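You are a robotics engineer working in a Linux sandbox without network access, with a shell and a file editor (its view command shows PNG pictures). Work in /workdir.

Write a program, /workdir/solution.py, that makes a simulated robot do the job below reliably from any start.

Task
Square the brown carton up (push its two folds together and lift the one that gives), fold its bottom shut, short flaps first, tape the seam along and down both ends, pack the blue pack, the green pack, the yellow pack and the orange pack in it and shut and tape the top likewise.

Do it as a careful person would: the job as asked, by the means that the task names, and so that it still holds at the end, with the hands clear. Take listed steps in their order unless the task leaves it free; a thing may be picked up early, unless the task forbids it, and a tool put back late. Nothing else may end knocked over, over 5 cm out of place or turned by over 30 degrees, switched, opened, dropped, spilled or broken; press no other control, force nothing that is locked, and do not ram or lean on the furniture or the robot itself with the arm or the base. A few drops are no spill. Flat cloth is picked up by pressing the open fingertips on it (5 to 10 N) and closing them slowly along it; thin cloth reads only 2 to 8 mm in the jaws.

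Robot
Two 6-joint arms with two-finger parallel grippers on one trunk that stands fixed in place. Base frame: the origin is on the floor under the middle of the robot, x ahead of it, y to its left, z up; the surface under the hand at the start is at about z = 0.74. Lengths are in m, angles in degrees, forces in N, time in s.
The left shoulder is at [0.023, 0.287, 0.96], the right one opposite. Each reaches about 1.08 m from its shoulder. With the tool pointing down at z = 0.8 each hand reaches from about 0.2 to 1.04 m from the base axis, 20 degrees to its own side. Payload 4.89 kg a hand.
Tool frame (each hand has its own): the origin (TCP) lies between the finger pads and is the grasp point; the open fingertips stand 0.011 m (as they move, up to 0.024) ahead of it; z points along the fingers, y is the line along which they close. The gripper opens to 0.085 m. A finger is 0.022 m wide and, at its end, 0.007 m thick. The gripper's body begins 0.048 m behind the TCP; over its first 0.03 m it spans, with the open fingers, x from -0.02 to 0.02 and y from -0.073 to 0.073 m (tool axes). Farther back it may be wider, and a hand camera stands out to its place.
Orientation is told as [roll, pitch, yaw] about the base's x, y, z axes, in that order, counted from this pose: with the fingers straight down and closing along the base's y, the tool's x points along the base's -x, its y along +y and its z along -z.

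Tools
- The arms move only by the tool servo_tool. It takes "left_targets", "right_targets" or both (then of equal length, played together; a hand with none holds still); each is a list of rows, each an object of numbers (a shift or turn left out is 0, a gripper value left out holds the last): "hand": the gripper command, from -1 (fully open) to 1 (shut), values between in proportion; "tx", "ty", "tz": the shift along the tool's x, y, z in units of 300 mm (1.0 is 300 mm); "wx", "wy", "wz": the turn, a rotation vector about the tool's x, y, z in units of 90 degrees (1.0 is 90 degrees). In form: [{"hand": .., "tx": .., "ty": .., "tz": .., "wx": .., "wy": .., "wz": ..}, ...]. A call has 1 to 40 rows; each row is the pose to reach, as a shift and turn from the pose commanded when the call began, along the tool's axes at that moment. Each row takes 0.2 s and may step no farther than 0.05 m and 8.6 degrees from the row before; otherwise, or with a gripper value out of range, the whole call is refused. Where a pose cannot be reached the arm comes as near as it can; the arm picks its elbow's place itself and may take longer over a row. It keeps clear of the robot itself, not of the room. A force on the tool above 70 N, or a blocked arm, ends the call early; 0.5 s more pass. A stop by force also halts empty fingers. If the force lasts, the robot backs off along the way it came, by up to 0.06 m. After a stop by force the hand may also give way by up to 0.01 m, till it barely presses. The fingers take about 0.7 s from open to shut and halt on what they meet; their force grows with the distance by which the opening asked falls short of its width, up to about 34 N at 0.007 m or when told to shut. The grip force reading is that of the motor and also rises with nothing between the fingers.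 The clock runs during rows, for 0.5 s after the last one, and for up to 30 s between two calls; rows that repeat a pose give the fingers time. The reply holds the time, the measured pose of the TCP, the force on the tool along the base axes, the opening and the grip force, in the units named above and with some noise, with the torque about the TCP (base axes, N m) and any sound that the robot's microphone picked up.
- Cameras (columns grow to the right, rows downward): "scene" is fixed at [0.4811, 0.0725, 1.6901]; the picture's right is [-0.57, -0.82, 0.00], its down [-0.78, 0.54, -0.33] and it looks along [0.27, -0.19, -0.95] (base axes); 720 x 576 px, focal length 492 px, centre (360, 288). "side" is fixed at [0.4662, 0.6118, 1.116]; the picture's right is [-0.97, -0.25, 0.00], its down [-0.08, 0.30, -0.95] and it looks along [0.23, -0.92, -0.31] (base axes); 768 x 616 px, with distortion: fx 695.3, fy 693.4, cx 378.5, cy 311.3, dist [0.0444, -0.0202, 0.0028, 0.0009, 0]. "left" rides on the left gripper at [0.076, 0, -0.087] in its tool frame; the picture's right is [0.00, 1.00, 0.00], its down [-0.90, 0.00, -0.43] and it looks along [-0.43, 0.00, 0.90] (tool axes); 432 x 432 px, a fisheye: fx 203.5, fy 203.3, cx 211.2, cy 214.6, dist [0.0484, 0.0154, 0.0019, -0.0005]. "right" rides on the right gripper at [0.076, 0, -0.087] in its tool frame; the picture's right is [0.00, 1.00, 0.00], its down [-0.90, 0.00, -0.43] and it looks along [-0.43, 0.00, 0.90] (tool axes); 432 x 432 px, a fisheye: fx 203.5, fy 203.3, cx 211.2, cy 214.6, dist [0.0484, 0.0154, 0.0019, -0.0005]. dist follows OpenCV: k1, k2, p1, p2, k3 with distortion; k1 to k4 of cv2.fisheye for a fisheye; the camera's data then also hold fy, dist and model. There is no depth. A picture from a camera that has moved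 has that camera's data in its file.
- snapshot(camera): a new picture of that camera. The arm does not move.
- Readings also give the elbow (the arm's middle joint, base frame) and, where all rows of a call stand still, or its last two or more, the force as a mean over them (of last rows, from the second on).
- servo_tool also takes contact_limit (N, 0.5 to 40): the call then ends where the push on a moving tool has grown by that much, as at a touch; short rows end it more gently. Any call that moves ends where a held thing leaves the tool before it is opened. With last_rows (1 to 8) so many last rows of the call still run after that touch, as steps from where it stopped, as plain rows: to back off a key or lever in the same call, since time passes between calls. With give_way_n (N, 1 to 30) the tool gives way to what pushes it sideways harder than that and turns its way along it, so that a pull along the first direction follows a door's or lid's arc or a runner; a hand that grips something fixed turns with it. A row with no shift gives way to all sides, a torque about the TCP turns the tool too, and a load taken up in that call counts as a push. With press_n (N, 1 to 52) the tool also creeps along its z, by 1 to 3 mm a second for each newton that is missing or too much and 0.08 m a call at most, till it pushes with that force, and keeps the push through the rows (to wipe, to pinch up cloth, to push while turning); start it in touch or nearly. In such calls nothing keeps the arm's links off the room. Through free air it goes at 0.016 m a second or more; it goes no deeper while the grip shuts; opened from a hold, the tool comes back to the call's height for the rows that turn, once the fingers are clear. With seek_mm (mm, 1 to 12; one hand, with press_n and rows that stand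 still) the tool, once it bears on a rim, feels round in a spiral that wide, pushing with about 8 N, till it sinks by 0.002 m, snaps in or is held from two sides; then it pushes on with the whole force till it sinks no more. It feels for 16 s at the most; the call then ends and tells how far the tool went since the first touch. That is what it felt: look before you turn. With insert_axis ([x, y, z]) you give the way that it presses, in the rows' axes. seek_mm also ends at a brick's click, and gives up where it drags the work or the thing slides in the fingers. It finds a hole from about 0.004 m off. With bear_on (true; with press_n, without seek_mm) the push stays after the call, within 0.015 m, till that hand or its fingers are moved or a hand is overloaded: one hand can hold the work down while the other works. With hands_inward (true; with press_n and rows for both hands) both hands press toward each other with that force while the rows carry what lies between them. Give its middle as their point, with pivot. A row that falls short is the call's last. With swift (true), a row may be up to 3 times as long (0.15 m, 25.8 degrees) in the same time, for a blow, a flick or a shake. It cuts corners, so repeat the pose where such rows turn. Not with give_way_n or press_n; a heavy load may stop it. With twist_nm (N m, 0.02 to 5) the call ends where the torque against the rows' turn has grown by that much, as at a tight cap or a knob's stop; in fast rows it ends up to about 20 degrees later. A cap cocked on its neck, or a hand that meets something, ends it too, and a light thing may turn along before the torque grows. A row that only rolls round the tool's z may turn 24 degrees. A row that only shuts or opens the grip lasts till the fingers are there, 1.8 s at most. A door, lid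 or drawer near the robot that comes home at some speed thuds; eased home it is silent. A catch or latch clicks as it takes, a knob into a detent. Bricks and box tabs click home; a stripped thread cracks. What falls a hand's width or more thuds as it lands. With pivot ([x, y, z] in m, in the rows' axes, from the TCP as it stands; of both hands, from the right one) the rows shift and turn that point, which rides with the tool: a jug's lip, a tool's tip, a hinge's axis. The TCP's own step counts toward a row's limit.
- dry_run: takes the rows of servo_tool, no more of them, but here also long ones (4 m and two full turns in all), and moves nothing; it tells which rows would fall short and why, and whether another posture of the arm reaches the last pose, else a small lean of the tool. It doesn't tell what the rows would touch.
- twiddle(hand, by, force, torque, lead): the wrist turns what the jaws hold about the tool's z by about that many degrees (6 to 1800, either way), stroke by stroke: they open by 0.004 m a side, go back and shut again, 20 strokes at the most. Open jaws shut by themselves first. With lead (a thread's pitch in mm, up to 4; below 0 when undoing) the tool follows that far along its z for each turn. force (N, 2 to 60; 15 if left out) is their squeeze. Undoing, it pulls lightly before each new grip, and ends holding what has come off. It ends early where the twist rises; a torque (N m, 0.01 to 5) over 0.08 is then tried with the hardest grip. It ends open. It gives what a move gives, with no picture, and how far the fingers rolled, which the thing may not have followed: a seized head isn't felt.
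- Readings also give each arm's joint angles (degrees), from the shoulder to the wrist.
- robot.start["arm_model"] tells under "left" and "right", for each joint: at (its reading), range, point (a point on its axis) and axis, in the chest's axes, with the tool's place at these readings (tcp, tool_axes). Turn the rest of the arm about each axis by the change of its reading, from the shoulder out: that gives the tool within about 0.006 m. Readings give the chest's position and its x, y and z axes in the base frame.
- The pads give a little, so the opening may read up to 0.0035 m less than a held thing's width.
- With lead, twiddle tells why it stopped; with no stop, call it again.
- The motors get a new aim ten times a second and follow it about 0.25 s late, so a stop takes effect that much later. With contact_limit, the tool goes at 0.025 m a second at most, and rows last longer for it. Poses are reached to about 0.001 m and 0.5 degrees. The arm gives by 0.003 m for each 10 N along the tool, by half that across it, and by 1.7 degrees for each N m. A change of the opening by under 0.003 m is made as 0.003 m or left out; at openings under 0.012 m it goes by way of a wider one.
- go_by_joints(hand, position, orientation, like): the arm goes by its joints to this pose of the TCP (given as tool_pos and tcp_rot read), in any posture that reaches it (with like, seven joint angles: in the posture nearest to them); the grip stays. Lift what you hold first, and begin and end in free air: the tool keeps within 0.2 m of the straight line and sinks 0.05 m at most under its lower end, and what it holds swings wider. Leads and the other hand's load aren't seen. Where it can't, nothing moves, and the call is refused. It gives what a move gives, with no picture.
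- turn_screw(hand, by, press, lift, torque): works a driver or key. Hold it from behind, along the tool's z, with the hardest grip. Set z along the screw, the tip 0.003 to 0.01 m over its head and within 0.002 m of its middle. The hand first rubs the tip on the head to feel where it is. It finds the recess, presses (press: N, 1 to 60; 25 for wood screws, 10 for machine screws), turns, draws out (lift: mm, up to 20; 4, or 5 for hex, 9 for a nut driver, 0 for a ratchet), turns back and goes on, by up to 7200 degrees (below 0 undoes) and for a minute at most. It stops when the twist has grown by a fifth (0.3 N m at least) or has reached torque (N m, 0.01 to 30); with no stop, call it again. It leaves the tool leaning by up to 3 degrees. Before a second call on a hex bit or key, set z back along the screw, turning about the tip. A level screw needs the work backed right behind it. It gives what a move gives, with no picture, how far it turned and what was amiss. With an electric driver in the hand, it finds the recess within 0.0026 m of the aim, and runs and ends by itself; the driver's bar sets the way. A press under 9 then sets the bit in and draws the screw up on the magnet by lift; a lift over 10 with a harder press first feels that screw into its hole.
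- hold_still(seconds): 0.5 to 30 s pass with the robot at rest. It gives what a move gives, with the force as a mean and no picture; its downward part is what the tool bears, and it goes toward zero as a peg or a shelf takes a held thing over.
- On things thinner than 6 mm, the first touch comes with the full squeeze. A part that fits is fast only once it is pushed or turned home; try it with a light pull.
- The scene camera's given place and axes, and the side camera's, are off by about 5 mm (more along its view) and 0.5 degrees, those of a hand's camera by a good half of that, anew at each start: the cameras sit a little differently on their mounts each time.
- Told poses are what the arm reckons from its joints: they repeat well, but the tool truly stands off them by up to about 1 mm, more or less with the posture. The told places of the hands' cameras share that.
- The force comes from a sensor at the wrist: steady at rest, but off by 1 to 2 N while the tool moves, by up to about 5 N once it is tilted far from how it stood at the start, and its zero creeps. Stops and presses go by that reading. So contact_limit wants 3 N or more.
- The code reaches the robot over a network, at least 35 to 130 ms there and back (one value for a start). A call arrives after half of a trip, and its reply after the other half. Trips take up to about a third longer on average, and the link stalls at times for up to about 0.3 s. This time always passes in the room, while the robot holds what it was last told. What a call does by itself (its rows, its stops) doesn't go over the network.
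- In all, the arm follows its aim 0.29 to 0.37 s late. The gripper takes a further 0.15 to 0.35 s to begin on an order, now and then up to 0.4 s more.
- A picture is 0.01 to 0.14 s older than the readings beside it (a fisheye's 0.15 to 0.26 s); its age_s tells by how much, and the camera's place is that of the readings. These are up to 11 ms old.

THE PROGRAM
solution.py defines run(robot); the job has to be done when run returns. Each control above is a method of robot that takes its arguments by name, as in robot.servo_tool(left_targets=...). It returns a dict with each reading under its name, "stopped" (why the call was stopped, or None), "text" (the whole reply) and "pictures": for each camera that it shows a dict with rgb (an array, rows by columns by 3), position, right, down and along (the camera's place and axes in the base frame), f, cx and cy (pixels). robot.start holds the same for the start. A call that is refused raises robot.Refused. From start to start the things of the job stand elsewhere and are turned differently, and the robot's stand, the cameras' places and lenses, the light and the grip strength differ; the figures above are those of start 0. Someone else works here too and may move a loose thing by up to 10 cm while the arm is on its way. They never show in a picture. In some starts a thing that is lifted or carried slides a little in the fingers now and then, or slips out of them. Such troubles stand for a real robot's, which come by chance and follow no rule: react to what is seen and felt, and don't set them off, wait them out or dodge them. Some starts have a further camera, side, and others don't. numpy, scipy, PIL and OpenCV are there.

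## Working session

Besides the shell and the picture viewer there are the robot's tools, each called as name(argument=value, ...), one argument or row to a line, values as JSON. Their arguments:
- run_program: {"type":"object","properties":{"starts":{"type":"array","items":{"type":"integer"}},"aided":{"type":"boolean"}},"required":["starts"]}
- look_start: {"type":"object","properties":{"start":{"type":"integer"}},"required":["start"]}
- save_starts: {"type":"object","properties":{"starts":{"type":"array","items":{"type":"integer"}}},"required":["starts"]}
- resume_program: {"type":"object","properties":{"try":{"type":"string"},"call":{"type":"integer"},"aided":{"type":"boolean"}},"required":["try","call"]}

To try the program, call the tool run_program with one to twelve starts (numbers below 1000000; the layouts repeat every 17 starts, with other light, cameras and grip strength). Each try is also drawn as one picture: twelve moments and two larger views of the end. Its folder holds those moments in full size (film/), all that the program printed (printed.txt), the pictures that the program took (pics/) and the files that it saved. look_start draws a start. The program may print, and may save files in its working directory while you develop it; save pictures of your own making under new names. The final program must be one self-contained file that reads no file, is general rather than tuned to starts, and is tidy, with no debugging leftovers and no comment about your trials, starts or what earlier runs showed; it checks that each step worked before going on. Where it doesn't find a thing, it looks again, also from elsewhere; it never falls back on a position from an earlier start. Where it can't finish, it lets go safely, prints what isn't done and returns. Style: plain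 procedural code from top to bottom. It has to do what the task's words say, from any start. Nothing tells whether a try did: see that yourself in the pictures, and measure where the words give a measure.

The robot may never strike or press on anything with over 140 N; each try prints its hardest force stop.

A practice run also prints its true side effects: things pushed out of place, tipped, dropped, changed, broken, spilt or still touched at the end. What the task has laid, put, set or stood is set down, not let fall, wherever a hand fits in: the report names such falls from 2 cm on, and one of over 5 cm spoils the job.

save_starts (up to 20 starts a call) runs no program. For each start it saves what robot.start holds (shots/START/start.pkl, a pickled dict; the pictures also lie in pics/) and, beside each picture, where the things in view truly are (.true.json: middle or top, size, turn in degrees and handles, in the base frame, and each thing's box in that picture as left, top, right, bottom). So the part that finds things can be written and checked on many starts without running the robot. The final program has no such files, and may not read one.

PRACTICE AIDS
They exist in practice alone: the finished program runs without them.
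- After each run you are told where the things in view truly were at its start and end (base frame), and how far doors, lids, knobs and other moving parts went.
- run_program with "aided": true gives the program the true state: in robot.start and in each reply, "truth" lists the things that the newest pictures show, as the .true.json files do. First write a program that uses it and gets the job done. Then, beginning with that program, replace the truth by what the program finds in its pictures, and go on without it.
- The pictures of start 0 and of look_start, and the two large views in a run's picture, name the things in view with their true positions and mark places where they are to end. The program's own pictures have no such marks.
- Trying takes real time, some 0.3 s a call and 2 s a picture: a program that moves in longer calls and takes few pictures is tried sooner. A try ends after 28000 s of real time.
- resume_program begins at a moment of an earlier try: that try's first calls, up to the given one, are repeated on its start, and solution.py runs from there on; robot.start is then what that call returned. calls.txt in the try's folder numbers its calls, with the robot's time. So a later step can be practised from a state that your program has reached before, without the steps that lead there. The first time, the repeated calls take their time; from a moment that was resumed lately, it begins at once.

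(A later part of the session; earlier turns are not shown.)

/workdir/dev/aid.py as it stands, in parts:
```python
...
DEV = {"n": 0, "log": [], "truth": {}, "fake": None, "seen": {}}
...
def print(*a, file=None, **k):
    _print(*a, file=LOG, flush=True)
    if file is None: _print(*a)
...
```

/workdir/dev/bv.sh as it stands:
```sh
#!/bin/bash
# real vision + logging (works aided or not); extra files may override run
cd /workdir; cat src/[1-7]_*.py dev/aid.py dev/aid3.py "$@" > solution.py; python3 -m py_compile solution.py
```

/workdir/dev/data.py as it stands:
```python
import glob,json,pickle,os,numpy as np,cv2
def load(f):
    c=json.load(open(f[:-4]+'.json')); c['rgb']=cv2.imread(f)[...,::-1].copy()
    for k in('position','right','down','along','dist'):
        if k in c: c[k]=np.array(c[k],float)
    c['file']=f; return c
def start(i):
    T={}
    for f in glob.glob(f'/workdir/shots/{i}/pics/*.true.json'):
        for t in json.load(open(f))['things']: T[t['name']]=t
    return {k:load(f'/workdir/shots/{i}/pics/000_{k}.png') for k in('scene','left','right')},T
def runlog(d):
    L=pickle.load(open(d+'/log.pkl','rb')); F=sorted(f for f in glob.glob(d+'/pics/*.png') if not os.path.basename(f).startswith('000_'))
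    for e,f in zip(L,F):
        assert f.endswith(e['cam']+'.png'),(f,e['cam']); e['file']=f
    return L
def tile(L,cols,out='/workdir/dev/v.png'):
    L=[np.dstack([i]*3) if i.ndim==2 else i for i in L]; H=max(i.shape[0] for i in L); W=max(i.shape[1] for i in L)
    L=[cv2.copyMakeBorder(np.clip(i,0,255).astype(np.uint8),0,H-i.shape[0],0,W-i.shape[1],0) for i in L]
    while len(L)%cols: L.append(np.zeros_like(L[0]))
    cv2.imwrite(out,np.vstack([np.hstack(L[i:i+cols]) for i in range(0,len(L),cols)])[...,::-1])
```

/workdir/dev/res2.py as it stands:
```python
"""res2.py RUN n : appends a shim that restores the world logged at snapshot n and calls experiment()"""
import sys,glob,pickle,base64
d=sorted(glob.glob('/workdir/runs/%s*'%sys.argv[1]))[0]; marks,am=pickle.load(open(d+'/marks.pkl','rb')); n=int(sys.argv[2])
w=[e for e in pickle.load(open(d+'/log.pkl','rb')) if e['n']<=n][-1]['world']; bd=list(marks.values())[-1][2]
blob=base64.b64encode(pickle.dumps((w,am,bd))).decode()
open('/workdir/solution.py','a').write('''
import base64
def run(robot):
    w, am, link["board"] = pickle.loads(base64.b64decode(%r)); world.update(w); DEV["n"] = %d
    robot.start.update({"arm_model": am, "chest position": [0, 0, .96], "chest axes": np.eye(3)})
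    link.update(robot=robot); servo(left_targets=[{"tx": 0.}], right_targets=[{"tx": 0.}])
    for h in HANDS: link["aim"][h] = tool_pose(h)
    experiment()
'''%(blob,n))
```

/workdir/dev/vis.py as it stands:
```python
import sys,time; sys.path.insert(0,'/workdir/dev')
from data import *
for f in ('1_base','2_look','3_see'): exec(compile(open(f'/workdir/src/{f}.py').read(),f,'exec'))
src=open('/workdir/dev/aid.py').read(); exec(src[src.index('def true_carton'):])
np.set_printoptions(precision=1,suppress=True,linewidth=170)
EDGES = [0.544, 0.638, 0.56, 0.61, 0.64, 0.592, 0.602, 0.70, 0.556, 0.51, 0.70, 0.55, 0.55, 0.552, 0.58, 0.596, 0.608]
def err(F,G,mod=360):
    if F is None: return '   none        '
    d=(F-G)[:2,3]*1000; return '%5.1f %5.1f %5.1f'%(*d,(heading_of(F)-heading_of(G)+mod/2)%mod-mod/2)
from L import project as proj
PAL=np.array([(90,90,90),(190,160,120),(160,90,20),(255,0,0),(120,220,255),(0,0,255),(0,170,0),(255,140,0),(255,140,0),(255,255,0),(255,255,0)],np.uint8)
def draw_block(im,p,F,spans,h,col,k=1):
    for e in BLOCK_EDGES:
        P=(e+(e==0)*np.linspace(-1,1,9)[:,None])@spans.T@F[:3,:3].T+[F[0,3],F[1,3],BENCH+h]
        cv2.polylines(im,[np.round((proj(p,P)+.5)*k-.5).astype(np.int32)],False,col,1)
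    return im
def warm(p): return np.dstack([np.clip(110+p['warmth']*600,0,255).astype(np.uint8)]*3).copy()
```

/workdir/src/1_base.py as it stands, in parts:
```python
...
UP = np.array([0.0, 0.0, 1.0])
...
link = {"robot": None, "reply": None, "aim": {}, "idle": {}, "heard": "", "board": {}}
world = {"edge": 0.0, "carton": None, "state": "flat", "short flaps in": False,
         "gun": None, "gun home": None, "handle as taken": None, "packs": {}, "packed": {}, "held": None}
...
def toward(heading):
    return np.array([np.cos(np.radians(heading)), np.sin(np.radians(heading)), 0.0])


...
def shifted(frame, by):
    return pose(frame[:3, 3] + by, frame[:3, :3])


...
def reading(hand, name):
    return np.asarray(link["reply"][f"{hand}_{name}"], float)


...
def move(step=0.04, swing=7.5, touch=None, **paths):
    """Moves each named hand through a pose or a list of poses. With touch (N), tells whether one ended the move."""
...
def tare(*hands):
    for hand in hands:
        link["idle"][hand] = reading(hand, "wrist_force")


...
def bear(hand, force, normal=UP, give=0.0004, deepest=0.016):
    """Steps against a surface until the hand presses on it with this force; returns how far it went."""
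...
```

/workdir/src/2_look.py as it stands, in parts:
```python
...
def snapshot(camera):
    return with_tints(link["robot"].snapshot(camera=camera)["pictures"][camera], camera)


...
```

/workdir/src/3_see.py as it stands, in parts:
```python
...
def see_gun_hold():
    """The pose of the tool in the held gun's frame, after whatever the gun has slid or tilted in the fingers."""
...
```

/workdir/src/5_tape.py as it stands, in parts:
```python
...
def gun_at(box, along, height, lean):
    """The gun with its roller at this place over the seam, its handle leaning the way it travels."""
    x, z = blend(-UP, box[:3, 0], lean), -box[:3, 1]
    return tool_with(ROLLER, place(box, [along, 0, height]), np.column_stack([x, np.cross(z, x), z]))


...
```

```bash
cd /workdir; cat > dev/x1.py <<'E'
def experiment():
    box = world["carton"]; along, across = box[:3, 0], box[:3, 1]
    def st(tag):
        F = reading("right", "wrist_force") - link["idle"]["right"]
        t = DEV["truth"].get("red tape gun")
        print(tag, "F", (F @ box[:3, :3]).round(1), link["heard"].replace("heard: ", "")); link["heard"] = ""
    def roll(*stations, step=0.005):
        hold = shifted(see_gun_hold(), toward(0) * trim)
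        move(step=step, swing=3, right=[gun_at(box, *station) @ hold for station in stations]); st(stations[-1])
    trim = 0
    roll((0.14, 0.0, 0), step=0.02)
    roll((0.135, -0.005, 0))
    tare("right")
    roll((0.114, -0.005, 0))
    box = shifted(box, -along * (bear("right", 6, along, give=0.0015) - 0.006)); st("bear")
    roll((0.108, 0.024, 0), (0.110, 0.04, 10), (0.112, 0.052, 20), (0.112, 0.058, 20), (0.108, 0.0605, 20),
         (0.102, 0.060, 20), (0.09, 0.058, 20), (0.075, 0.057, 20))
    snapshot("side"); snapshot("left")
    trim = bear("right", 6, give=0.0006, deepest=0.008); st("bear %.4f" % trim)
    for x in (.06, .045, .03, .015, 0, -.015):
        roll((x, 0.057, 25), step=0.008); snapshot("side"); snapshot("left")
E
dev/bv.sh dev/x1.py; python3 dev/res2.py 028_start1 116
```

```text
(no output)
```

resume_program(
  try="028_start1",
  call=116,
  aided=true,
)

```text
start 1: the program crashed; ended at 247 s after 3 calls; force stops 0; side effects: pk carton back bottom is still touched; pk carton front bottom is still touched; pk gun is still touched; picture: runs/031_start1/film.png
truly, at the start (base frame, m): brown carton middle [0.769, -0.147, 0.742], turned -72.0 degrees; blue pack middle [0.76, 0.042, 0.757], turned -166.0 degrees; brown carton inside top [0.729, -0.16, 0.818], turned -72.0 degrees; green pack middle [0.863, 0.034, 0.755], turned 162.0 degrees; yellow pack middle [0.898, 0.149, 0.753], turned 161.0 degrees; orange pack middle [0.761, 0.16, 0.754], turned 49.0 degrees; brown carton back bottom flap middle [0.735, -0.316, 0.751], turned to 0.0 degrees (shut 90.0, open 0.0); brown carton right bottom flap middle [0.748, -0.343, 0.744], turned to -0.0 degrees (shut 90.0, open 0.0); brown carton front bottom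 flap middle [0.687, -0.174, 0.742], turned to 0.0 degrees (shut 90.0, open 0.0); brown carton left bottom flap middle [0.681, -0.144, 0.748], turned to 0.0 degrees (shut 90.0, open 0.0); brown carton back wall middle [0.816, -0.289, 0.751], turned to 178.0 degrees (shut 90.0, open 0.0); brown carton left wall middle [0.76, -0.118, 0.748], turned to 2.0 degrees (shut 90.0, open 0.0); brown carton left top flap middle [0.838, -0.092, 0.748], turned to 0.0 degrees (shut 90.0, open 0.0); brown carton right wall middle [0.826, -0.318, 0.744], turned to 2.0 degrees (shut 90.0, open 0.0); brown carton front top flap middle [0.851, -0.119, 0.742], turned to 0.0 degrees (shut 90.0, open 0.0)
truly, at the end (base frame, m): brown carton middle [0.704, -0.227, 0.864], turned -43.0 degrees; blue pack middle [0.76, 0.042, 0.757], turned -166.0 degrees; brown carton inside top [0.757, -0.171, 0.906], turned -43.0 degrees; green pack middle [0.863, 0.034, 0.755], turned 162.0 degrees; yellow pack middle [0.898, 0.149, 0.753], turned 161.0 degrees; orange pack middle [0.761, 0.16, 0.754], turned 49.0 degrees; brown carton left bottom flap middle [0.708, -0.126, 0.908], turned to 90.0 degrees (shut 90.0, open 0.0); brown carton left wall middle [0.681, -0.099, 0.864], turned to 88.0 degrees (shut 90.0, open 0.0); red tape gun middle [0.898, -0.307, 1.01], turned 1.0 degrees; brown carton front bottom flap middle [0.73, -0.199, 0.912], turned to 90.3 degrees (shut 90.0, open 0.0); brown carton back bottom flap middle [0.787, -0.146, 0.912], turned to 90.3 degrees (shut 90.0, open 0.0); brown carton back wall middle [0.813, -0.118, 0.864], turned to 92.0 degrees (shut 90.0, open 0.0); brown carton left top flap middle [0.681, -0.099, 0.781], turned to 0.0 degrees (shut 90.0, open 0.0);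 brown carton right bottom flap middle [0.809, -0.218, 0.908], turned to 90.0 degrees (shut 90.0, open 0.0); brown carton back top flap middle [0.813, -0.118, 0.778], turned to 0.8 degrees (shut 90.0, open 0.0); brown carton front top flap middle [0.705, -0.225, 0.778], turned to 2.2 degrees (shut 90.0, open 0.0)
truly, parts that move: brown carton back bottom flap turns from 90 (shut) to 0 (open) degrees: 0 at the start, 0 to 90.3 on the way, 90.3 at the end; brown carton right bottom flap turns from 90 (shut) to 0 (open) degrees: -0 at the start, -0 to 90 on the way, 90 at the end; brown carton front bottom flap turns from 90 (shut) to 0 (open) degrees: 0 at the start, 0 to 90.3 on the way, 90.3 at the end; brown carton left bottom flap turns from 90 (shut) to 0 (open) degrees: 0 at the start, 0 to 90 on the way, 90 at the end; brown carton back wall turns from 90 (shut) to 0 (open) degrees: 178 at the start, 92 to 178 on the way, 92 at the end; brown carton left wall turns from 90 (shut) to 0 (open) degrees: 2 at the start, 2 to 88 on the way, 88 at the end; brown carton left top flap turns from 90 (shut) to 0 (open) degrees: 0 at the start, 0 to 0 on the way, 0 at the end; brown carton right wall turns from 90 (shut) to 0 (open) degrees: 2 at the start, 2 to 2 on the way, 2 at the end
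Traceback (most recent call last):
  File "solution.py", line 1490, in run
    experiment()
    ~~~~~~~~~~^^
  File "solution.py", line 1472, in experiment
    roll((0.14, 0.0, 0), step=0.02)
    ~~~~^^^^^^^^^^^^^^^^^^^^^^^^^^^
  File "solution.py", line 1470, in roll
    move(step=step, swing=3, right=[gun_at(box, *station) @ hold for station in stations]); st(stations[-1])
                                                                                            ~~^^^^^^^^^^^^^^
  File "solution.py", line 1465, in st
    F = reading("right", "wrist_force") - link["idle"]["right"]
                                          ~~~~~~~~~~~~^^^^^^^^^
KeyError: 'right'
```

View /workdir/dev/v.png

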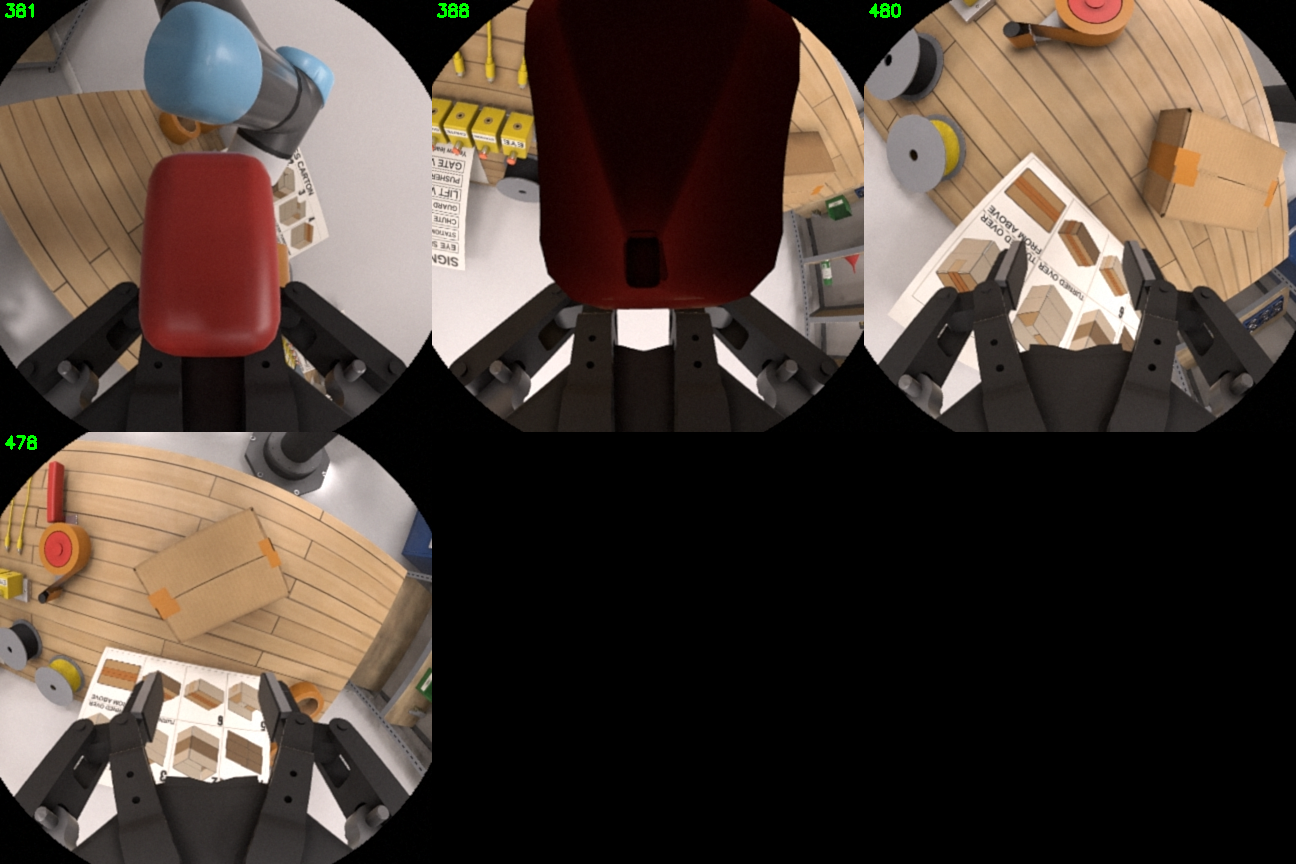

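```bash
cd /workdir; sed -i 's/    trim = 0$/    trim = 0; tare("right")/' dev/x1.py; dev/bv.sh dev/x1.py; python3 dev/res2.py 028_start1 116
```

```text
(no output)
```

resume_program(
  try="028_start1",
  call=116,
  aided=true,
)

```text
start 1: the program ran to its end; ended at 282 s after 41 calls; force stops 0; side effects: pk carton back bottom is still touched; pk carton front bottom is still touched; pk gun is still touched; picture: runs/032_start1/film.png
truly, at the start (base frame, m): brown carton middle [0.769, -0.147, 0.742], turned -72.0 degrees; blue pack middle [0.76, 0.042, 0.757], turned -166.0 degrees; brown carton inside top [0.729, -0.16, 0.818], turned -72.0 degrees; green pack middle [0.863, 0.034, 0.755], turned 162.0 degrees; yellow pack middle [0.898, 0.149, 0.753], turned 161.0 degrees; orange pack middle [0.761, 0.16, 0.754], turned 49.0 degrees; brown carton back bottom flap middle [0.735, -0.316, 0.751], turned to 0.0 degrees (shut 90.0, open 0.0); brown carton right bottom flap middle [0.748, -0.343, 0.744], turned to -0.0 degrees (shut 90.0, open 0.0); brown carton front bottom flap middle [0.687, -0.174, 0.742], turned to 0.0 degrees (shut 90.0, open 0.0); brown carton left bottom flap middle [0.681, -0.144, 0.748], turned to 0.0 degrees (shut 90.0, open 0.0); brown carton back wall middle [0.816, -0.289, 0.751], turned to 178.0 degrees (shut 90.0, open 0.0); brown carton left wall middle [0.76, -0.118, 0.748], turned to 2.0 degrees (shut 90.0, open 0.0); brown carton left top flap middle [0.838, -0.092, 0.748], turned to 0.0 degrees (shut 90.0, open 0.0); brown carton right wall middle [0.826, -0.318, 0.744], turned to 2.0 degrees (shut 90.0, open 0.0); brown carton front top flap middle [0.851, -0.119, 0.742], turned to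 0.0 degrees (shut 90.0, open 0.0)
truly, at the end (base frame, m): brown carton middle [0.704, -0.227, 0.864], turned -43.0 degrees; blue pack middle [0.76, 0.042, 0.757], turned -166.0 degrees; brown carton inside top [0.757, -0.171, 0.906], turned -43.0 degrees; green pack middle [0.863, 0.034, 0.755], turned 162.0 degrees; yellow pack middle [0.898, 0.149, 0.753], turned 161.0 degrees; orange pack middle [0.761, 0.16, 0.754], turned 49.0 degrees; brown carton left bottom flap middle [0.707, -0.126, 0.908], turned to 90.0 degrees (shut 90.0, open 0.0); brown carton left wall middle [0.681, -0.099, 0.864], turned to 88.0 degrees (shut 90.0, open 0.0); red tape gun middle [0.755, -0.131, 1.075], turned -22.0 degrees; brown carton front bottom flap middle [0.73, -0.199, 0.912], turned to 90.3 degrees (shut 90.0, open 0.0); brown carton back bottom flap middle [0.787, -0.146, 0.912], turned to 90.3 degrees (shut 90.0, open 0.0); brown carton back wall middle [0.813, -0.118, 0.864], turned to 92.0 degrees (shut 90.0, open 0.0); brown carton left top flap middle [0.681, -0.099, 0.781], turned to 0.0 degrees (shut 90.0, open 0.0); brown carton right bottom flap middle [0.809, -0.219, 0.908], turned to 90.0 degrees (shut 90.0, open 0.0); brown carton back top flap middle [0.813, -0.118, 0.778], turned to 0.5 degrees (shut 90.0, open 0.0); brown carton front top flap middle [0.705, -0.226, 0.778], turned to 2.4 degrees (shut 90.0, open 0.0)
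truly, parts that move: brown carton back bottom flap turns from 90 (shut) to 0 (open) degrees: 0 at the start, 0 to 90.3 on the way, 90.3 at the end; brown carton right bottom flap turns from 90 (shut) to 0 (open) degrees: -0 at the start, -0 to 90 on the way, 90 at the end; brown carton front bottom flap turns from 90 (shut) to 0 (open) degrees: 0 at the start, 0 to 90.3 on the way, 90.3 at the end; brown carton left bottom flap turns from 90 (shut) to 0 (open) degrees: 0 at the start, 0 to 90 on the way, 90 at the end; brown carton back wall turns from 90 (shut) to 0 (open) degrees: 178 at the start, 92 to 178 on the way, 92 at the end; brown carton left wall turns from 90 (shut) to 0 (open) degrees: 2 at the start, 2 to 88 on the way, 88 at the end; brown carton left top flap turns from 90 (shut) to 0 (open) degrees: 0 at the start, 0 to 0 on the way, 0 at the end; brown carton right wall turns from 90 (shut) to 0 (open) degrees: 2 at the start, 2 to 2 on the way, 2 at the end
(0.14, 0.0, 0) F [-0.2 -0.2 -0.2] 
(0.135, -0.005, 0) F [ 0.1 -0.4 -1.1] 
(0.114, -0.005, 0) F [ 0.9 -0.2  0. ] 
bear F [ 5.3 -0.4  0.2] 
(0.075, 0.057, 20) F [1.5 0.2 4.4] rip, rip, rip
bear 0.0004 F [ 0.6 -0.   5.3] 
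(0.06, 0.057, 25) F [ 1.4 -0.6  3.9] rip
(0.045, 0.057, 25) F [ 1.3 -0.2  3.5] 
(0.03, 0.057, 25) F [1.9 0.5 4.4] rip
(0.015, 0.057, 25) F [1.  0.1 1.2] 
(0, 0.057, 25) F [1.2 0.6 4.3] rip
(-0.015, 0.057, 25) F [ 1.1 -0.6  2.5]
```

```bash
cd /workdir; cat > dev/x1.py <<'E'
def experiment():
    box = world["carton"]; along, across = box[:3, 0], box[:3, 1]; out = []
    def st(tag):
        F = reading("right", "wrist_force") - link["idle"]["right"]
        out.append("%s %.0f %s" % (tag, F[2], link["heard"].replace("heard: ", "").replace(", ", "").replace("rip", "r").replace("snap", "S"))); link["heard"] = ""
    def go(v, tag, step=.005):
        move(step=step, right=shifted(link["aim"]["right"], v)); st(tag)
    H = see_gun_hold(); lean = 25
    for kind, g in (("gap", .01), ("gap", .02), ("gap", .03), ("gap", .045), ("back", .004), ("back", .01), ("side", .006), ("fast", .012), ("fast", .02)):
        move(step=.02, right=gun_at(box, .1, .14, lean) @ H)
        move(step=.02, right=gun_at(box, .1, .068, lean) @ H)
        tare("right"); st("free")
        move(step=.004, right=gun_at(box, .1, .058, lean) @ H)
        trim = bear("right", 8, give=.0007); st("down")
        go(-along * .02, "fwd")
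        if kind == "gap": go(UP * .011, "up"); go(-along * g, "gap"); go(-UP * .011, "down")
        if kind == "back": go(along * (g + .004), "back")
        if kind == "side": go(across * g, "side")
        if kind == "fast": go(-along * .08, "fast", g)
        else:
            for k in range(3): go(-along * .015, "fwd")
        go(UP * .04, "lift", .02); go(UP * .04, "lift", .02)
        print(kind, g, " | ".join(out)); out.clear()
E
dev/bv.sh dev/x1.py; python3 dev/res2.py 028_start1 116
```

```text
(no output)
```

resume_program(
  try="028_start1",
  call=116,
  aided=true,
)

```text
start 1: the program crashed; ended at 298 s after 45 calls; force stops 0; side effects: pk carton back bottom is still touched; pk carton front bottom is still touched; pk gun is still touched; picture: runs/033_start1/film.png
truly, at the start (base frame, m): brown carton middle [0.769, -0.147, 0.742], turned -72.0 degrees; blue pack middle [0.76, 0.042, 0.757], turned -166.0 degrees; brown carton inside top [0.729, -0.16, 0.818], turned -72.0 degrees; green pack middle [0.863, 0.034, 0.755], turned 162.0 degrees; yellow pack middle [0.898, 0.149, 0.753], turned 161.0 degrees; orange pack middle [0.761, 0.16, 0.754], turned 49.0 degrees; brown carton back bottom flap middle [0.735, -0.316, 0.751], turned to 0.0 degrees (shut 90.0, open 0.0); brown carton right bottom flap middle [0.748, -0.343, 0.744], turned to -0.0 degrees (shut 90.0, open 0.0); brown carton front bottom flap middle [0.687, -0.174, 0.742], turned to 0.0 degrees (shut 90.0, open 0.0); brown carton left bottom flap middle [0.681, -0.144, 0.748], turned to 0.0 degrees (shut 90.0, open 0.0); brown carton back wall middle [0.816, -0.289, 0.751], turned to 178.0 degrees (shut 90.0, open 0.0); brown carton left wall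 middle [0.76, -0.118, 0.748], turned to 2.0 degrees (shut 90.0, open 0.0); brown carton left top flap middle [0.838, -0.092, 0.748], turned to 0.0 degrees (shut 90.0, open 0.0); brown carton right wall middle [0.826, -0.318, 0.744], turned to 2.0 degrees (shut 90.0, open 0.0); brown carton front top flap middle [0.851, -0.119, 0.742], turned to 0.0 degrees (shut 90.0, open 0.0)
truly, at the end (base frame, m): brown carton middle [0.704, -0.227, 0.864], turned -43.0 degrees; blue pack middle [0.76, 0.042, 0.757], turned -166.0 degrees; brown carton inside top [0.756, -0.171, 0.906], turned -43.0 degrees; green pack middle [0.863, 0.034, 0.755], turned 162.0 degrees; yellow pack middle [0.898, 0.149, 0.753], turned 161.0 degrees; orange pack middle [0.761, 0.16, 0.754], turned 49.0 degrees; brown carton left bottom flap middle [0.707, -0.126, 0.908], turned to 90.0 degrees (shut 90.0, open 0.0); brown carton left wall middle [0.68, -0.099, 0.864], turned to 88.0 degrees (shut 90.0, open 0.0); red tape gun middle [0.825, -0.239, 1.062], turned -48.0 degrees; brown carton front bottom flap middle [0.73, -0.199, 0.912], turned to 90.3 degrees (shut 90.0, open 0.0); brown carton back bottom flap middle [0.786, -0.146, 0.912], turned to 90.3 degrees (shut 90.0, open 0.0); brown carton back wall middle [0.813, -0.118, 0.864], turned to 92.0 degrees (shut 90.0, open 0.0); brown carton left top flap middle [0.68, -0.099, 0.781], turned to 0.0 degrees (shut 90.0, open 0.0); brown carton right bottom flap middle [0.809, -0.219, 0.908], turned to 90.0 degrees (shut 90.0, open 0.0); brown carton back top flap middle [0.812, -0.118, 0.778], turned to 0.4 degrees (shut 90.0, open 0.0); brown carton front top flap middle [0.705, -0.226, 0.778], turned to 2.4 degrees (shut 90.0, open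 0.0)
truly, parts that move: brown carton back bottom flap turns from 90 (shut) to 0 (open) degrees: 0 at the start, 0 to 90.3 on the way, 90.3 at the end; brown carton right bottom flap turns from 90 (shut) to 0 (open) degrees: -0 at the start, -0 to 90 on the way, 90 at the end; brown carton front bottom flap turns from 90 (shut) to 0 (open) degrees: 0 at the start, 0 to 90.3 on the way, 90.3 at the end; brown carton left bottom flap turns from 90 (shut) to 0 (open) degrees: 0 at the start, 0 to 90 on the way, 90 at the end; brown carton back wall turns from 90 (shut) to 0 (open) degrees: 178 at the start, 92 to 178 on the way, 92 at the end; brown carton left wall turns from 90 (shut) to 0 (open) degrees: 2 at the start, 2 to 88 on the way, 88 at the end; brown carton left top flap turns from 90 (shut) to 0 (open) degrees: 0 at the start, 0 to 0 on the way, 0 at the end; brown carton right wall turns from 90 (shut) to 0 (open) degrees: 2 at the start, 2 to 2 on the way, 2 at the end
gap 0.01 free 0  | down 7 r | fwd 7  | up -1  | gap -0  | down 7 r | fwd 6 r | fwd 8 r | fwd 8  | lift -1 r | lift -1 
gap 0.02 free 0 S | down 7 r | fwd 3  | up 5  | gap 6 r | down 22  | fwd 16 r | fwd 15  | fwd 15 r | lift 0 r | lift 0 
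Traceback (most recent call last):
  File "solution.py", line 1492, in run
    experiment()
    ~~~~~~~~~~^^
  File "solution.py", line 1475, in experiment
    trim = bear("right", 8, give=.0007); st("down")
  File "solution.py", line 348, in bear
    raise Trouble(f"the {hand} hand finds nothing to press on")
<run_path>.Trouble: the right hand finds nothing to press on
```

```bash
cd /workdir; grep ">>.*handle" runs/033_start1/moves.txt; python3 - <<'E'
s=open('/workdir/dev/x1.py').read()
s=s.replace('''        move(step=.02, right=gun_at(box, .1, .14, lean) @ H)
''','''        move(step=.02, right=gun_at(box, .1, .14, lean) @ H); H = see_gun_hold()
''').replace('(("gap", .01), ("gap", .02), ("gap", .03), ("gap", .045),','(("gap", .02), ("gap", .03), ("gap", .045),')
s=s.replace('trim = bear("right", 8, give=.0007); st("down")','''try: trim = bear("right", 8, give=.0007); st("down")
        except Trouble as t: print(t); continue''')
open('/workdir/dev/x1.py','w').write(s)
E
dev/bv.sh dev/x1.py; python3 dev/res2.py 028_start2 125
```

```text
   >> 118 handle [ 8.5 -1.5 14.7 19.7] (array([ -2.5,   1.6, -31.9]), 108)
```

resume_program(
  try="028_start2",
  call=125,
)

```text
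start 2: the program ran to its end; ended at 391 s after 98 calls; force stops 0; side effects: pk carton back bottom is still touched; pk carton front bottom is still touched; pk gun is still touched; picture: runs/034_start2/film.png
truly, at the start (base frame, m): blue pack middle [0.656, 0.085, 0.757], turned -68.0 degrees; brown carton inside top [0.789, -0.075, 0.818], turned -109.0 degrees; green pack middle [0.884, 0.115, 0.755], turned -31.0 degrees; yellow pack middle [0.748, 0.169, 0.753], turned 111.0 degrees; orange pack middle [0.655, 0.175, 0.754], turned 11.0 degrees; brown carton back bottom flap middle [0.697, -0.201, 0.751], turned to 0.0 degrees (shut 90.0, open 0.0); brown carton right bottom flap middle [0.691, -0.231, 0.744], turned to -0.0 degrees (shut 90.0, open 0.0); brown carton front bottom flap middle [0.747, -0.06, 0.742], turned to 0.0 degrees (shut 90.0, open 0.0); brown carton back wall middle [0.778, -0.23, 0.751], turned to 178.0 degrees (shut 90.0, open 0.0); brown carton right wall middle [0.768, -0.259, 0.744], turned to 2.0 degrees (shut 90.0, open 0.0); brown carton left bottom flap middle [0.761, -0.033, 0.748], turned to 0.0 degrees (shut 90.0, open 0.0); brown carton left wall middle [0.838, -0.06, 0.748], turned to 2.0 degrees (shut 90.0, open 0.0); brown carton back top flap middle [0.86, -0.259, 0.751], turned to 0.0 degrees (shut 90.0, open 0.0); brown carton right top flap middle [0.846, -0.286, 0.744], turned to -0.0 degrees (shut 90.0, open 0.0)
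truly, at the end (base frame, m): brown carton middle [0.651, -0.167, 0.864], turned -44.0 degrees; blue pack middle [0.656, 0.085, 0.757], turned -68.0 degrees; brown carton inside top [0.705, -0.112, 0.906], turned -44.0 degrees; green pack middle [0.884, 0.115, 0.755], turned -31.0 degrees; yellow pack middle [0.748, 0.169, 0.753], turned 111.0 degrees; orange pack middle [0.655, 0.175, 0.754], turned 11.0 degrees; brown carton left bottom flap middle [0.657, -0.067, 0.908], turned to 90.0 degrees (shut 90.0, open 0.0); brown carton left wall middle [0.631, -0.039, 0.864], turned to 87.7 degrees (shut 90.0, open 0.0); red tape gun middle [0.702, -0.103, 1.15], turned -43.0 degrees; brown carton front bottom flap middle [0.678, -0.14, 0.912], turned to 90.3 degrees (shut 90.0, open 0.0); brown carton back bottom flap middle [0.736, -0.088, 0.912], turned to 90.3 degrees (shut 90.0, open 0.0); brown carton back wall middle [0.763, -0.061, 0.864], turned to 92.3 degrees (shut 90.0, open 0.0); brown carton left top flap middle [0.631, -0.039, 0.781], turned to 0.0 degrees (shut 90.0, open 0.0); brown carton right bottom flap middle [0.757, -0.161, 0.908], turned to 90.0 degrees (shut 90.0, open 0.0); brown carton front top flap middle [0.652, -0.167, 0.778], turned to 0.5 degrees (shut 90.0, open 0.0); brown carton back top flap middle [0.763, -0.062, 0.778], turned to 0.8 degrees (shut 90.0, open 0.0)
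truly, parts that move: brown carton back bottom flap turns from 90 (shut) to 0 (open) degrees: 0 at the start, 0 to 90.3 on the way, 90.3 at the end; brown carton right bottom flap turns from 90 (shut) to 0 (open) degrees: -0 at the start, -0 to 90 on the way, 90 at the end; brown carton front bottom flap turns from 90 (shut) to 0 (open) degrees: 0 at the start, 0 to 90.3 on the way, 90.3 at the end; brown carton back wall turns from 90 (shut) to 0 (open) degrees: 178 at the start, 92.2 to 178 on the way, 92.3 at the end; brown carton right wall turns from 90 (shut) to 0 (open) degrees: 2 at the start, 2 to 2 on the way, 2 at the end; brown carton left bottom flap turns from 90 (shut) to 0 (open) degrees: 0 at the start, 0 to 90 on the way, 90 at the end; brown carton left wall turns from 90 (shut) to 0 (open) degrees: 2 at the start, 2 to 87.8 on the way, 87.7 at the end; brown carton back top flap turns from 90 (shut) to 0 (open) degrees: 0 at the start, 0 to 0.9 on the way, 0.8 at the end
gap 0.02 free 0  | down 8 r | fwd 8  | up -0  | gap -1  | down 7 r | fwd 7  | fwd 6 r | fwd 7 r | lift -1  | lift -0 
gap 0.03 free 0 S | down 9 r | fwd 8  | up -1  | gap -0  | down 8 r | fwd 8 r | fwd 7 r | fwd 7 r | lift -1  | lift -0 
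gap 0.045 free 0 S | down 8 r | fwd 7  | up -1  | gap -0  | down 8 r | fwd 6 r | fwd 7 r | fwd 7  | lift -1 r | lift -1 
back 0.004 free 0 S | down 8 r | fwd 7  | back 9  | fwd 8 r | fwd 7 r | fwd 8  | lift -0  | lift -0 
back 0.01 free 0 S | down 8 r | fwd 8  | back 9  | fwd 8  | fwd 8 r | fwd 8 r | lift -1  | lift -0 
side 0.006 free 0 S | down 8 r | fwd 7  | side 9  | fwd 7 r | fwd 7 r | fwd 7 r | lift -1  | lift -0 
fast 0.012 free 0 S | down 9 r | fwd 8  | fast 7 rr | lift 0  | lift -0 
fast 0.02 free 0 S | down 8 r | fwd 7  | fast 7 r | lift -0  | lift -1
```

```bash
cd /workdir; cat > dev/x1.py <<'E'
def experiment():
    box0 = world["carton"]; along, across = box0[:3, 0], box0[:3, 1]; out = []
    def st(tag):
        F = (reading("right", "wrist_force") - link["idle"]["right"]) @ box0[:3, :3]
        out.append("%s %.0f,%.0f %s" % (tag, F[0], F[2], link["heard"].replace("heard: ", "").replace(", ", "").replace("rip", "r").replace("snap", "S"))); link["heard"] = ""
    def roll(*stations, step=0.005):
        hold = shifted(see_gun_hold(), toward(0) * trim)
        move(step=step, swing=3, right=[gun_at(box, *station) @ hold for station in stations]); st("%.0f" % (stations[-1][0] * 1000))
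    for v in "AABCDE":
        trim = 0; box = box0; tare("right")
        roll((0.14, 0.1, 0), (0.14, 0.0, 0), step=0.02)
        roll((0.135, -0.005, 0))
        tare("right")
        roll((0.114, -0.005, 0))
        box = shifted(box, -along * (bear("right", 6, along, give=0.0015) - 0.006)); st("bear")
        roll((0.108, 0.024, 0))
        roll((0.110, 0.04, 10), (0.112, 0.052, 20), (0.112, 0.058, 20), (0.108, 0.0605, 20), (0.102, 0.060, 20), (0.09, 0.058, 20), (0.075, 0.057, 20))
        if v != "C": trim = bear("right", 9 if v == "B" else 6, give=0.0006, deepest=0.008); st("bear %.4f" % trim)
        L = 20 if v == "D" else 25
        roll((0.05, 0.057, L), (0.02, 0.057, L), step=0.003 if v == "E" else 0.008)
        roll((0.0, 0.057, L), step=0.008)
        snapshot("scene")
        roll((0.0, 0.16, L), step=0.02)
        print(v, " | ".join(out)); out.clear()
E
dev/bv.sh dev/x1.py; python3 dev/res2.py 028_start9 355
```

```text
(no output)
```

resume_program(
  try="028_start9",
  call=355,
  aided=true,
)

```text
start 9: the program ran to its end; ended at 958 s after 124 calls; force stops 0; side effects: pk carton back top is still touched; pk carton front top is still touched; pk gun is still touched; picture: runs/035_start9/film.png
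truly, at the start (base frame, m): brown carton middle [0.647, -0.168, 0.742], turned -80.0 degrees; blue pack middle [0.625, 0.077, 0.757], turned 120.0 degrees; brown carton inside top [0.605, -0.176, 0.818], turned -80.0 degrees; green pack middle [0.582, 0.184, 0.755], turned 174.0 degrees; yellow pack middle [0.744, 0.021, 0.753], turned 37.0 degrees; orange pack middle [0.813, 0.204, 0.754], turned 68.0 degrees; brown carton back wall middle [0.672, -0.316, 0.751], turned to 178.0 degrees (shut 90.0, open 0.0); brown carton back bottom flap middle [0.587, -0.331, 0.751], turned to 0.0 degrees (shut 90.0, open 0.0); brown carton right wall middle [0.678, -0.346, 0.744], turned to 2.0 degrees (shut 90.0, open 0.0); brown carton right bottom flap middle [0.596, -0.36, 0.744], turned to -0.0 degrees (shut 90.0, open 0.0); brown carton back top flap middle [0.757, -0.301, 0.751], turned to 0.0 degrees (shut 90.0, open 0.0); brown carton front bottom flap middle [0.561, -0.183, 0.742], turned to 0.0 degrees (shut 90.0, open 0.0); brown carton left wall middle [0.641, -0.139, 0.748], turned to 2.0 degrees (shut 90.0, open 0.0); brown carton left bottom flap middle [0.56, -0.153, 0.748], turned to 0.0 degrees (shut 90.0, open 0.0); brown carton front top flap middle [0.732, -0.153, 0.742], turned to 0.0 degrees (shut 90.0, open 0.0); brown carton left top flap middle [0.723, -0.124, 0.748], turned to 0.0 degrees (shut 90.0, open 0.0)
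truly, at the end (base frame, m): brown carton middle [0.763, -0.129, 0.79], turned -45.0 degrees; blue pack middle [0.678, -0.151, 0.764], turned 134.0 degrees; brown carton inside top [0.708, -0.183, 0.748], turned -45.0 degrees; green pack middle [0.746, -0.22, 0.762], turned 134.0 degrees; yellow pack middle [0.747, -0.223, 0.79], turned 135.0 degrees; orange pack middle [0.678, -0.151, 0.795], turned -46.0 degrees; brown carton left top flap middle [0.662, -0.135, 0.834], turned to 90.0 degrees (shut 90.0, open 0.0); brown carton left wall middle [0.635, -0.109, 0.79], turned to 88.0 degrees (shut 90.0, open 0.0); red tape gun middle [0.706, -0.17, 1.102], turned -36.0 degrees; brown carton back top flap middle [0.684, -0.214, 0.838], turned to 90.3 degrees (shut 90.0, open 0.0); brown carton front top flap middle [0.736, -0.156, 0.838], turned to 90.3 degrees (shut 90.0, open 0.0); brown carton left bottom flap middle [0.663, -0.135, 0.745], turned to 89.7 degrees (shut 90.0, open 0.0); brown carton back wall middle [0.657, -0.241, 0.79], turned to 92.0 degrees (shut 90.0, open 0.0); brown carton back bottom flap middle [0.684, -0.214, 0.742], turned to 90.0 degrees (shut 90.0, open 0.0); brown carton front bottom flap middle [0.736, -0.156, 0.742], turned to 90.0 degrees (shut 90.0, open 0.0); brown carton right top flap middle [0.757, -0.235, 0.834], turned to 90.0 degrees (shut 90.0, open 0.0)
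truly, parts that move: brown carton back wall turns from 90 (shut) to 0 (open) degrees: 178 at the start, 44.9 to 178 on the way, 92 at the end; brown carton back bottom flap turns from 90 (shut) to 0 (open) degrees: 0 at the start, 0 to 90.4 on the way, 90 at the end; brown carton right wall turns from 90 (shut) to 0 (open) degrees: 2 at the start, 2 to 135.1 on the way, 88.1 at the end; brown carton right bottom flap turns from 90 (shut) to 0 (open) degrees: -0 at the start, -0 to 92.6 on the way, 89.7 at the end; brown carton back top flap turns from 90 (shut) to 0 (open) degrees: 0 at the start, -0.6 to 90.3 on the way, 90.3 at the end; brown carton front bottom flap turns from 90 (shut) to 0 (open) degrees: 0 at the start, 0 to 90.3 on the way, 90 at the end; brown carton left wall turns from 90 (shut) to 0 (open) degrees: 2 at the start, 2 to 135.1 on the way, 88 at the end; brown carton left bottom flap turns from 90 (shut) to 0 (open) degrees: 0 at the start, 0 to 93 on the way, 89.7 at the end
A 140 0,0  | 135 -1,0  | 114 3,-1  | bear 5,0  | 108 4,-1  | 75 3,8  | bear -0.0011 2,6  | 20 3,6  | 0 3,6  | 0 1,-1 
A 140 -1,0  | 135 -1,0  | 114 1,-0  | bear 6,1  | 108 5,-1 r | 75 2,9 rrr | bear -0.0019 1,7  | 20 2,7 r | 0 2,7  | 0 1,0 S
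B 140 -1,0  | 135 -1,0  | 114 2,-0  | bear 6,-1 r | 108 6,-1 Sr | 75 2,9 rrr | bear 0.0000 2,9  | 20 3,6  | 0 2,8  | 0 2,-1 S
C 140 -1,1  | 135 -1,1  | 114 3,-0  | bear 5,0  | 108 4,-1  | 75 2,10 rrr | 20 2,7  | 0 2,8  | 0 1,-0 S
D 140 -1,0  | 135 -0,1  | 114 1,-1  | bear 5,-1  | 108 5,-1 rSr | 75 2,9 rrr | bear -0.0021 0,6  | 20 1,6 r | 0 2,6  | 0 -0,-0 S
E 140 -0,0  | 135 0,0  | 114 1,0  | bear 5,-0 r | 108 5,-0 Sr | 75 1,9 rrr | bear -0.0026 0,6  | 20 2,5 rr | 0 1,5  | 0 1,-1 S
```

```bash
cd /workdir; grep ">>.*handle" runs/035_start9/moves.txt | awk 'NR%9==7 || NR<10' | cut -c1-100; python3 - <<'E'
import sys; sys.path.insert(0,'dev')
from vis import *
L=runlog('/workdir/runs/035_start9'); ims=[]
for e in L:
    if e['cam']=='scene':
        p=load(e['file']); u=proj(p,np.array([[.71,-.185,.84]]))[0].astype(int)
        ims.append(cv2.resize(p['rgb'][u[1]-90:u[1]+90,u[0]-90:u[0]+90],None,fx=2.5,fy=2.5,interpolation=cv2.INTER_CUBIC))
tile(ims,3)
E
```

```text
   >> 357 handle [-1.2 -0.   6.7  0.4] (array([ 1.9,  0.8, -3.4]), 94)
   >> 359 handle [-1.1 -0.   7.   2.1] (array([ 2.3,  0.9, -4.1]), 94)
   >> 361 handle [-1.3  0.   6.6 -0.2] (array([ 2.1,  1. , -3.9]), 92)
   >> 364 handle [-1.3 -0.1  6.5 -0.1] (array([ 1.6,  1.5, -3.5]), 95)
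   >> 366 handle [-1.3 -0.2  6.6  0.2] (array([ 1.8,  1.3, -4.3]), 95)
   >> 369 handle [-1.3  0.1  6.4 -0.3] (array([ 2. ,  1.2, -3.5]), 94)
   >> 371 handle [-1.3  0.   6.5 -0.3] (array([ 2.6,  1.8, -4.1]), 94)
   >> 374 handle [-1.4  0.   6.4 -0.5] (array([ 2. ,  1.3, -3.3]), 94)
   >> 376 handle [-1.3  0.1  6.5 -0.3] (array([ 1.6,  1. , -3.7]), 94)
   >> 395 handle [-1.1 -0.1  6.1 -0.3] (array([ 2.6,  2. , -3.7]), 93)
   >> 417 handle [-0.8  0.2  5.8 -0.9] (array([ 2.1,  1.1, -2.9]), 94)
   >> 438 handle [-0.3  0.   5.6  1.2] (array([ 3.4,  1.5, -3.1]), 94)
   >> 462 handle [0.1 0.  5.6 1.3] (array([ 2.9,  1.9, -2.4]), 93)Traceback (most recent call last):
  File "<stdin>", line 3, in <module>
  File "/workdir/dev/data.py", line 15, in runlog
    assert f.endswith(e['cam']+'.png'),(f,e['cam']); e['file']=f
           ~~~~~~~~~~^^^^^^^^^^^^^^^^^
AssertionError: ('/workdir/runs/035_start9/pics/422_right.png', 'scene')
```

View /workdir/dev/v.png

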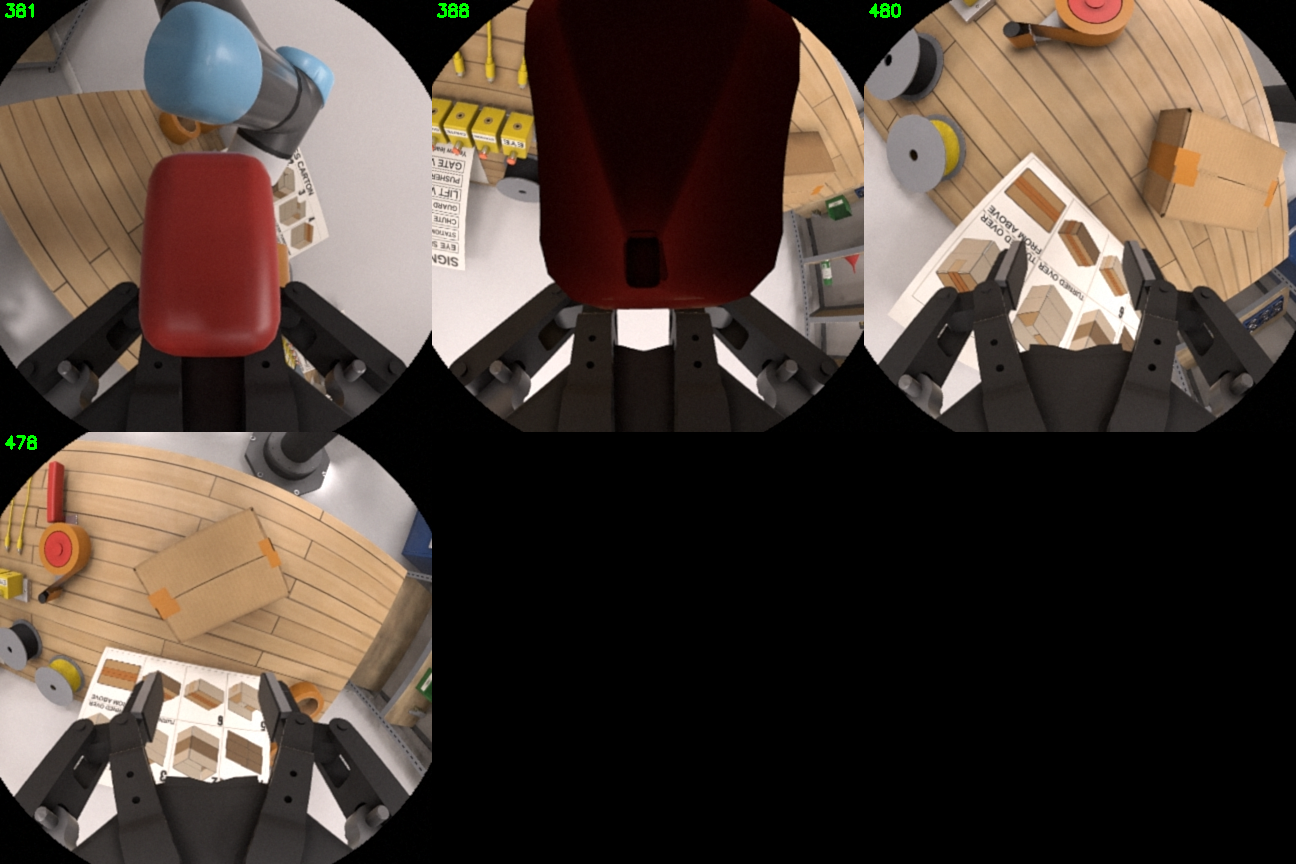

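```bash
cd /workdir; python3 - <<'E'
import sys; sys.path.insert(0,'dev')
from vis import *
ims=[]
for f in sorted(glob.glob('/workdir/runs/035_start9/pics/*scene.png'))[-6:]:
    p=load(f); u=proj(p,np.array([[.71,-.185,.84]]))[0].astype(int)
    ims.append(cv2.resize(p['rgb'][u[1]-90:u[1]+90,u[0]-90:u[0]+90],None,fx=2.5,fy=2.5,interpolation=cv2.INTER_CUBIC))
tile(ims,3)
E
ls runs/035_start9/pics | head -8; ls runs/035_start9/film
```

```text
406_right.json
406_right.png
408_right.json
408_right.png
410_right.json
410_right.png
412_right.json
412_right.png
00_0s.png
01_40s.png
02_79s.png
03_125s.png
04_180s.png
05_255s.png
06_358s.png
07_504s.png
08_704s.png
09_813s.png
10_895s.png
11_958s.png
```

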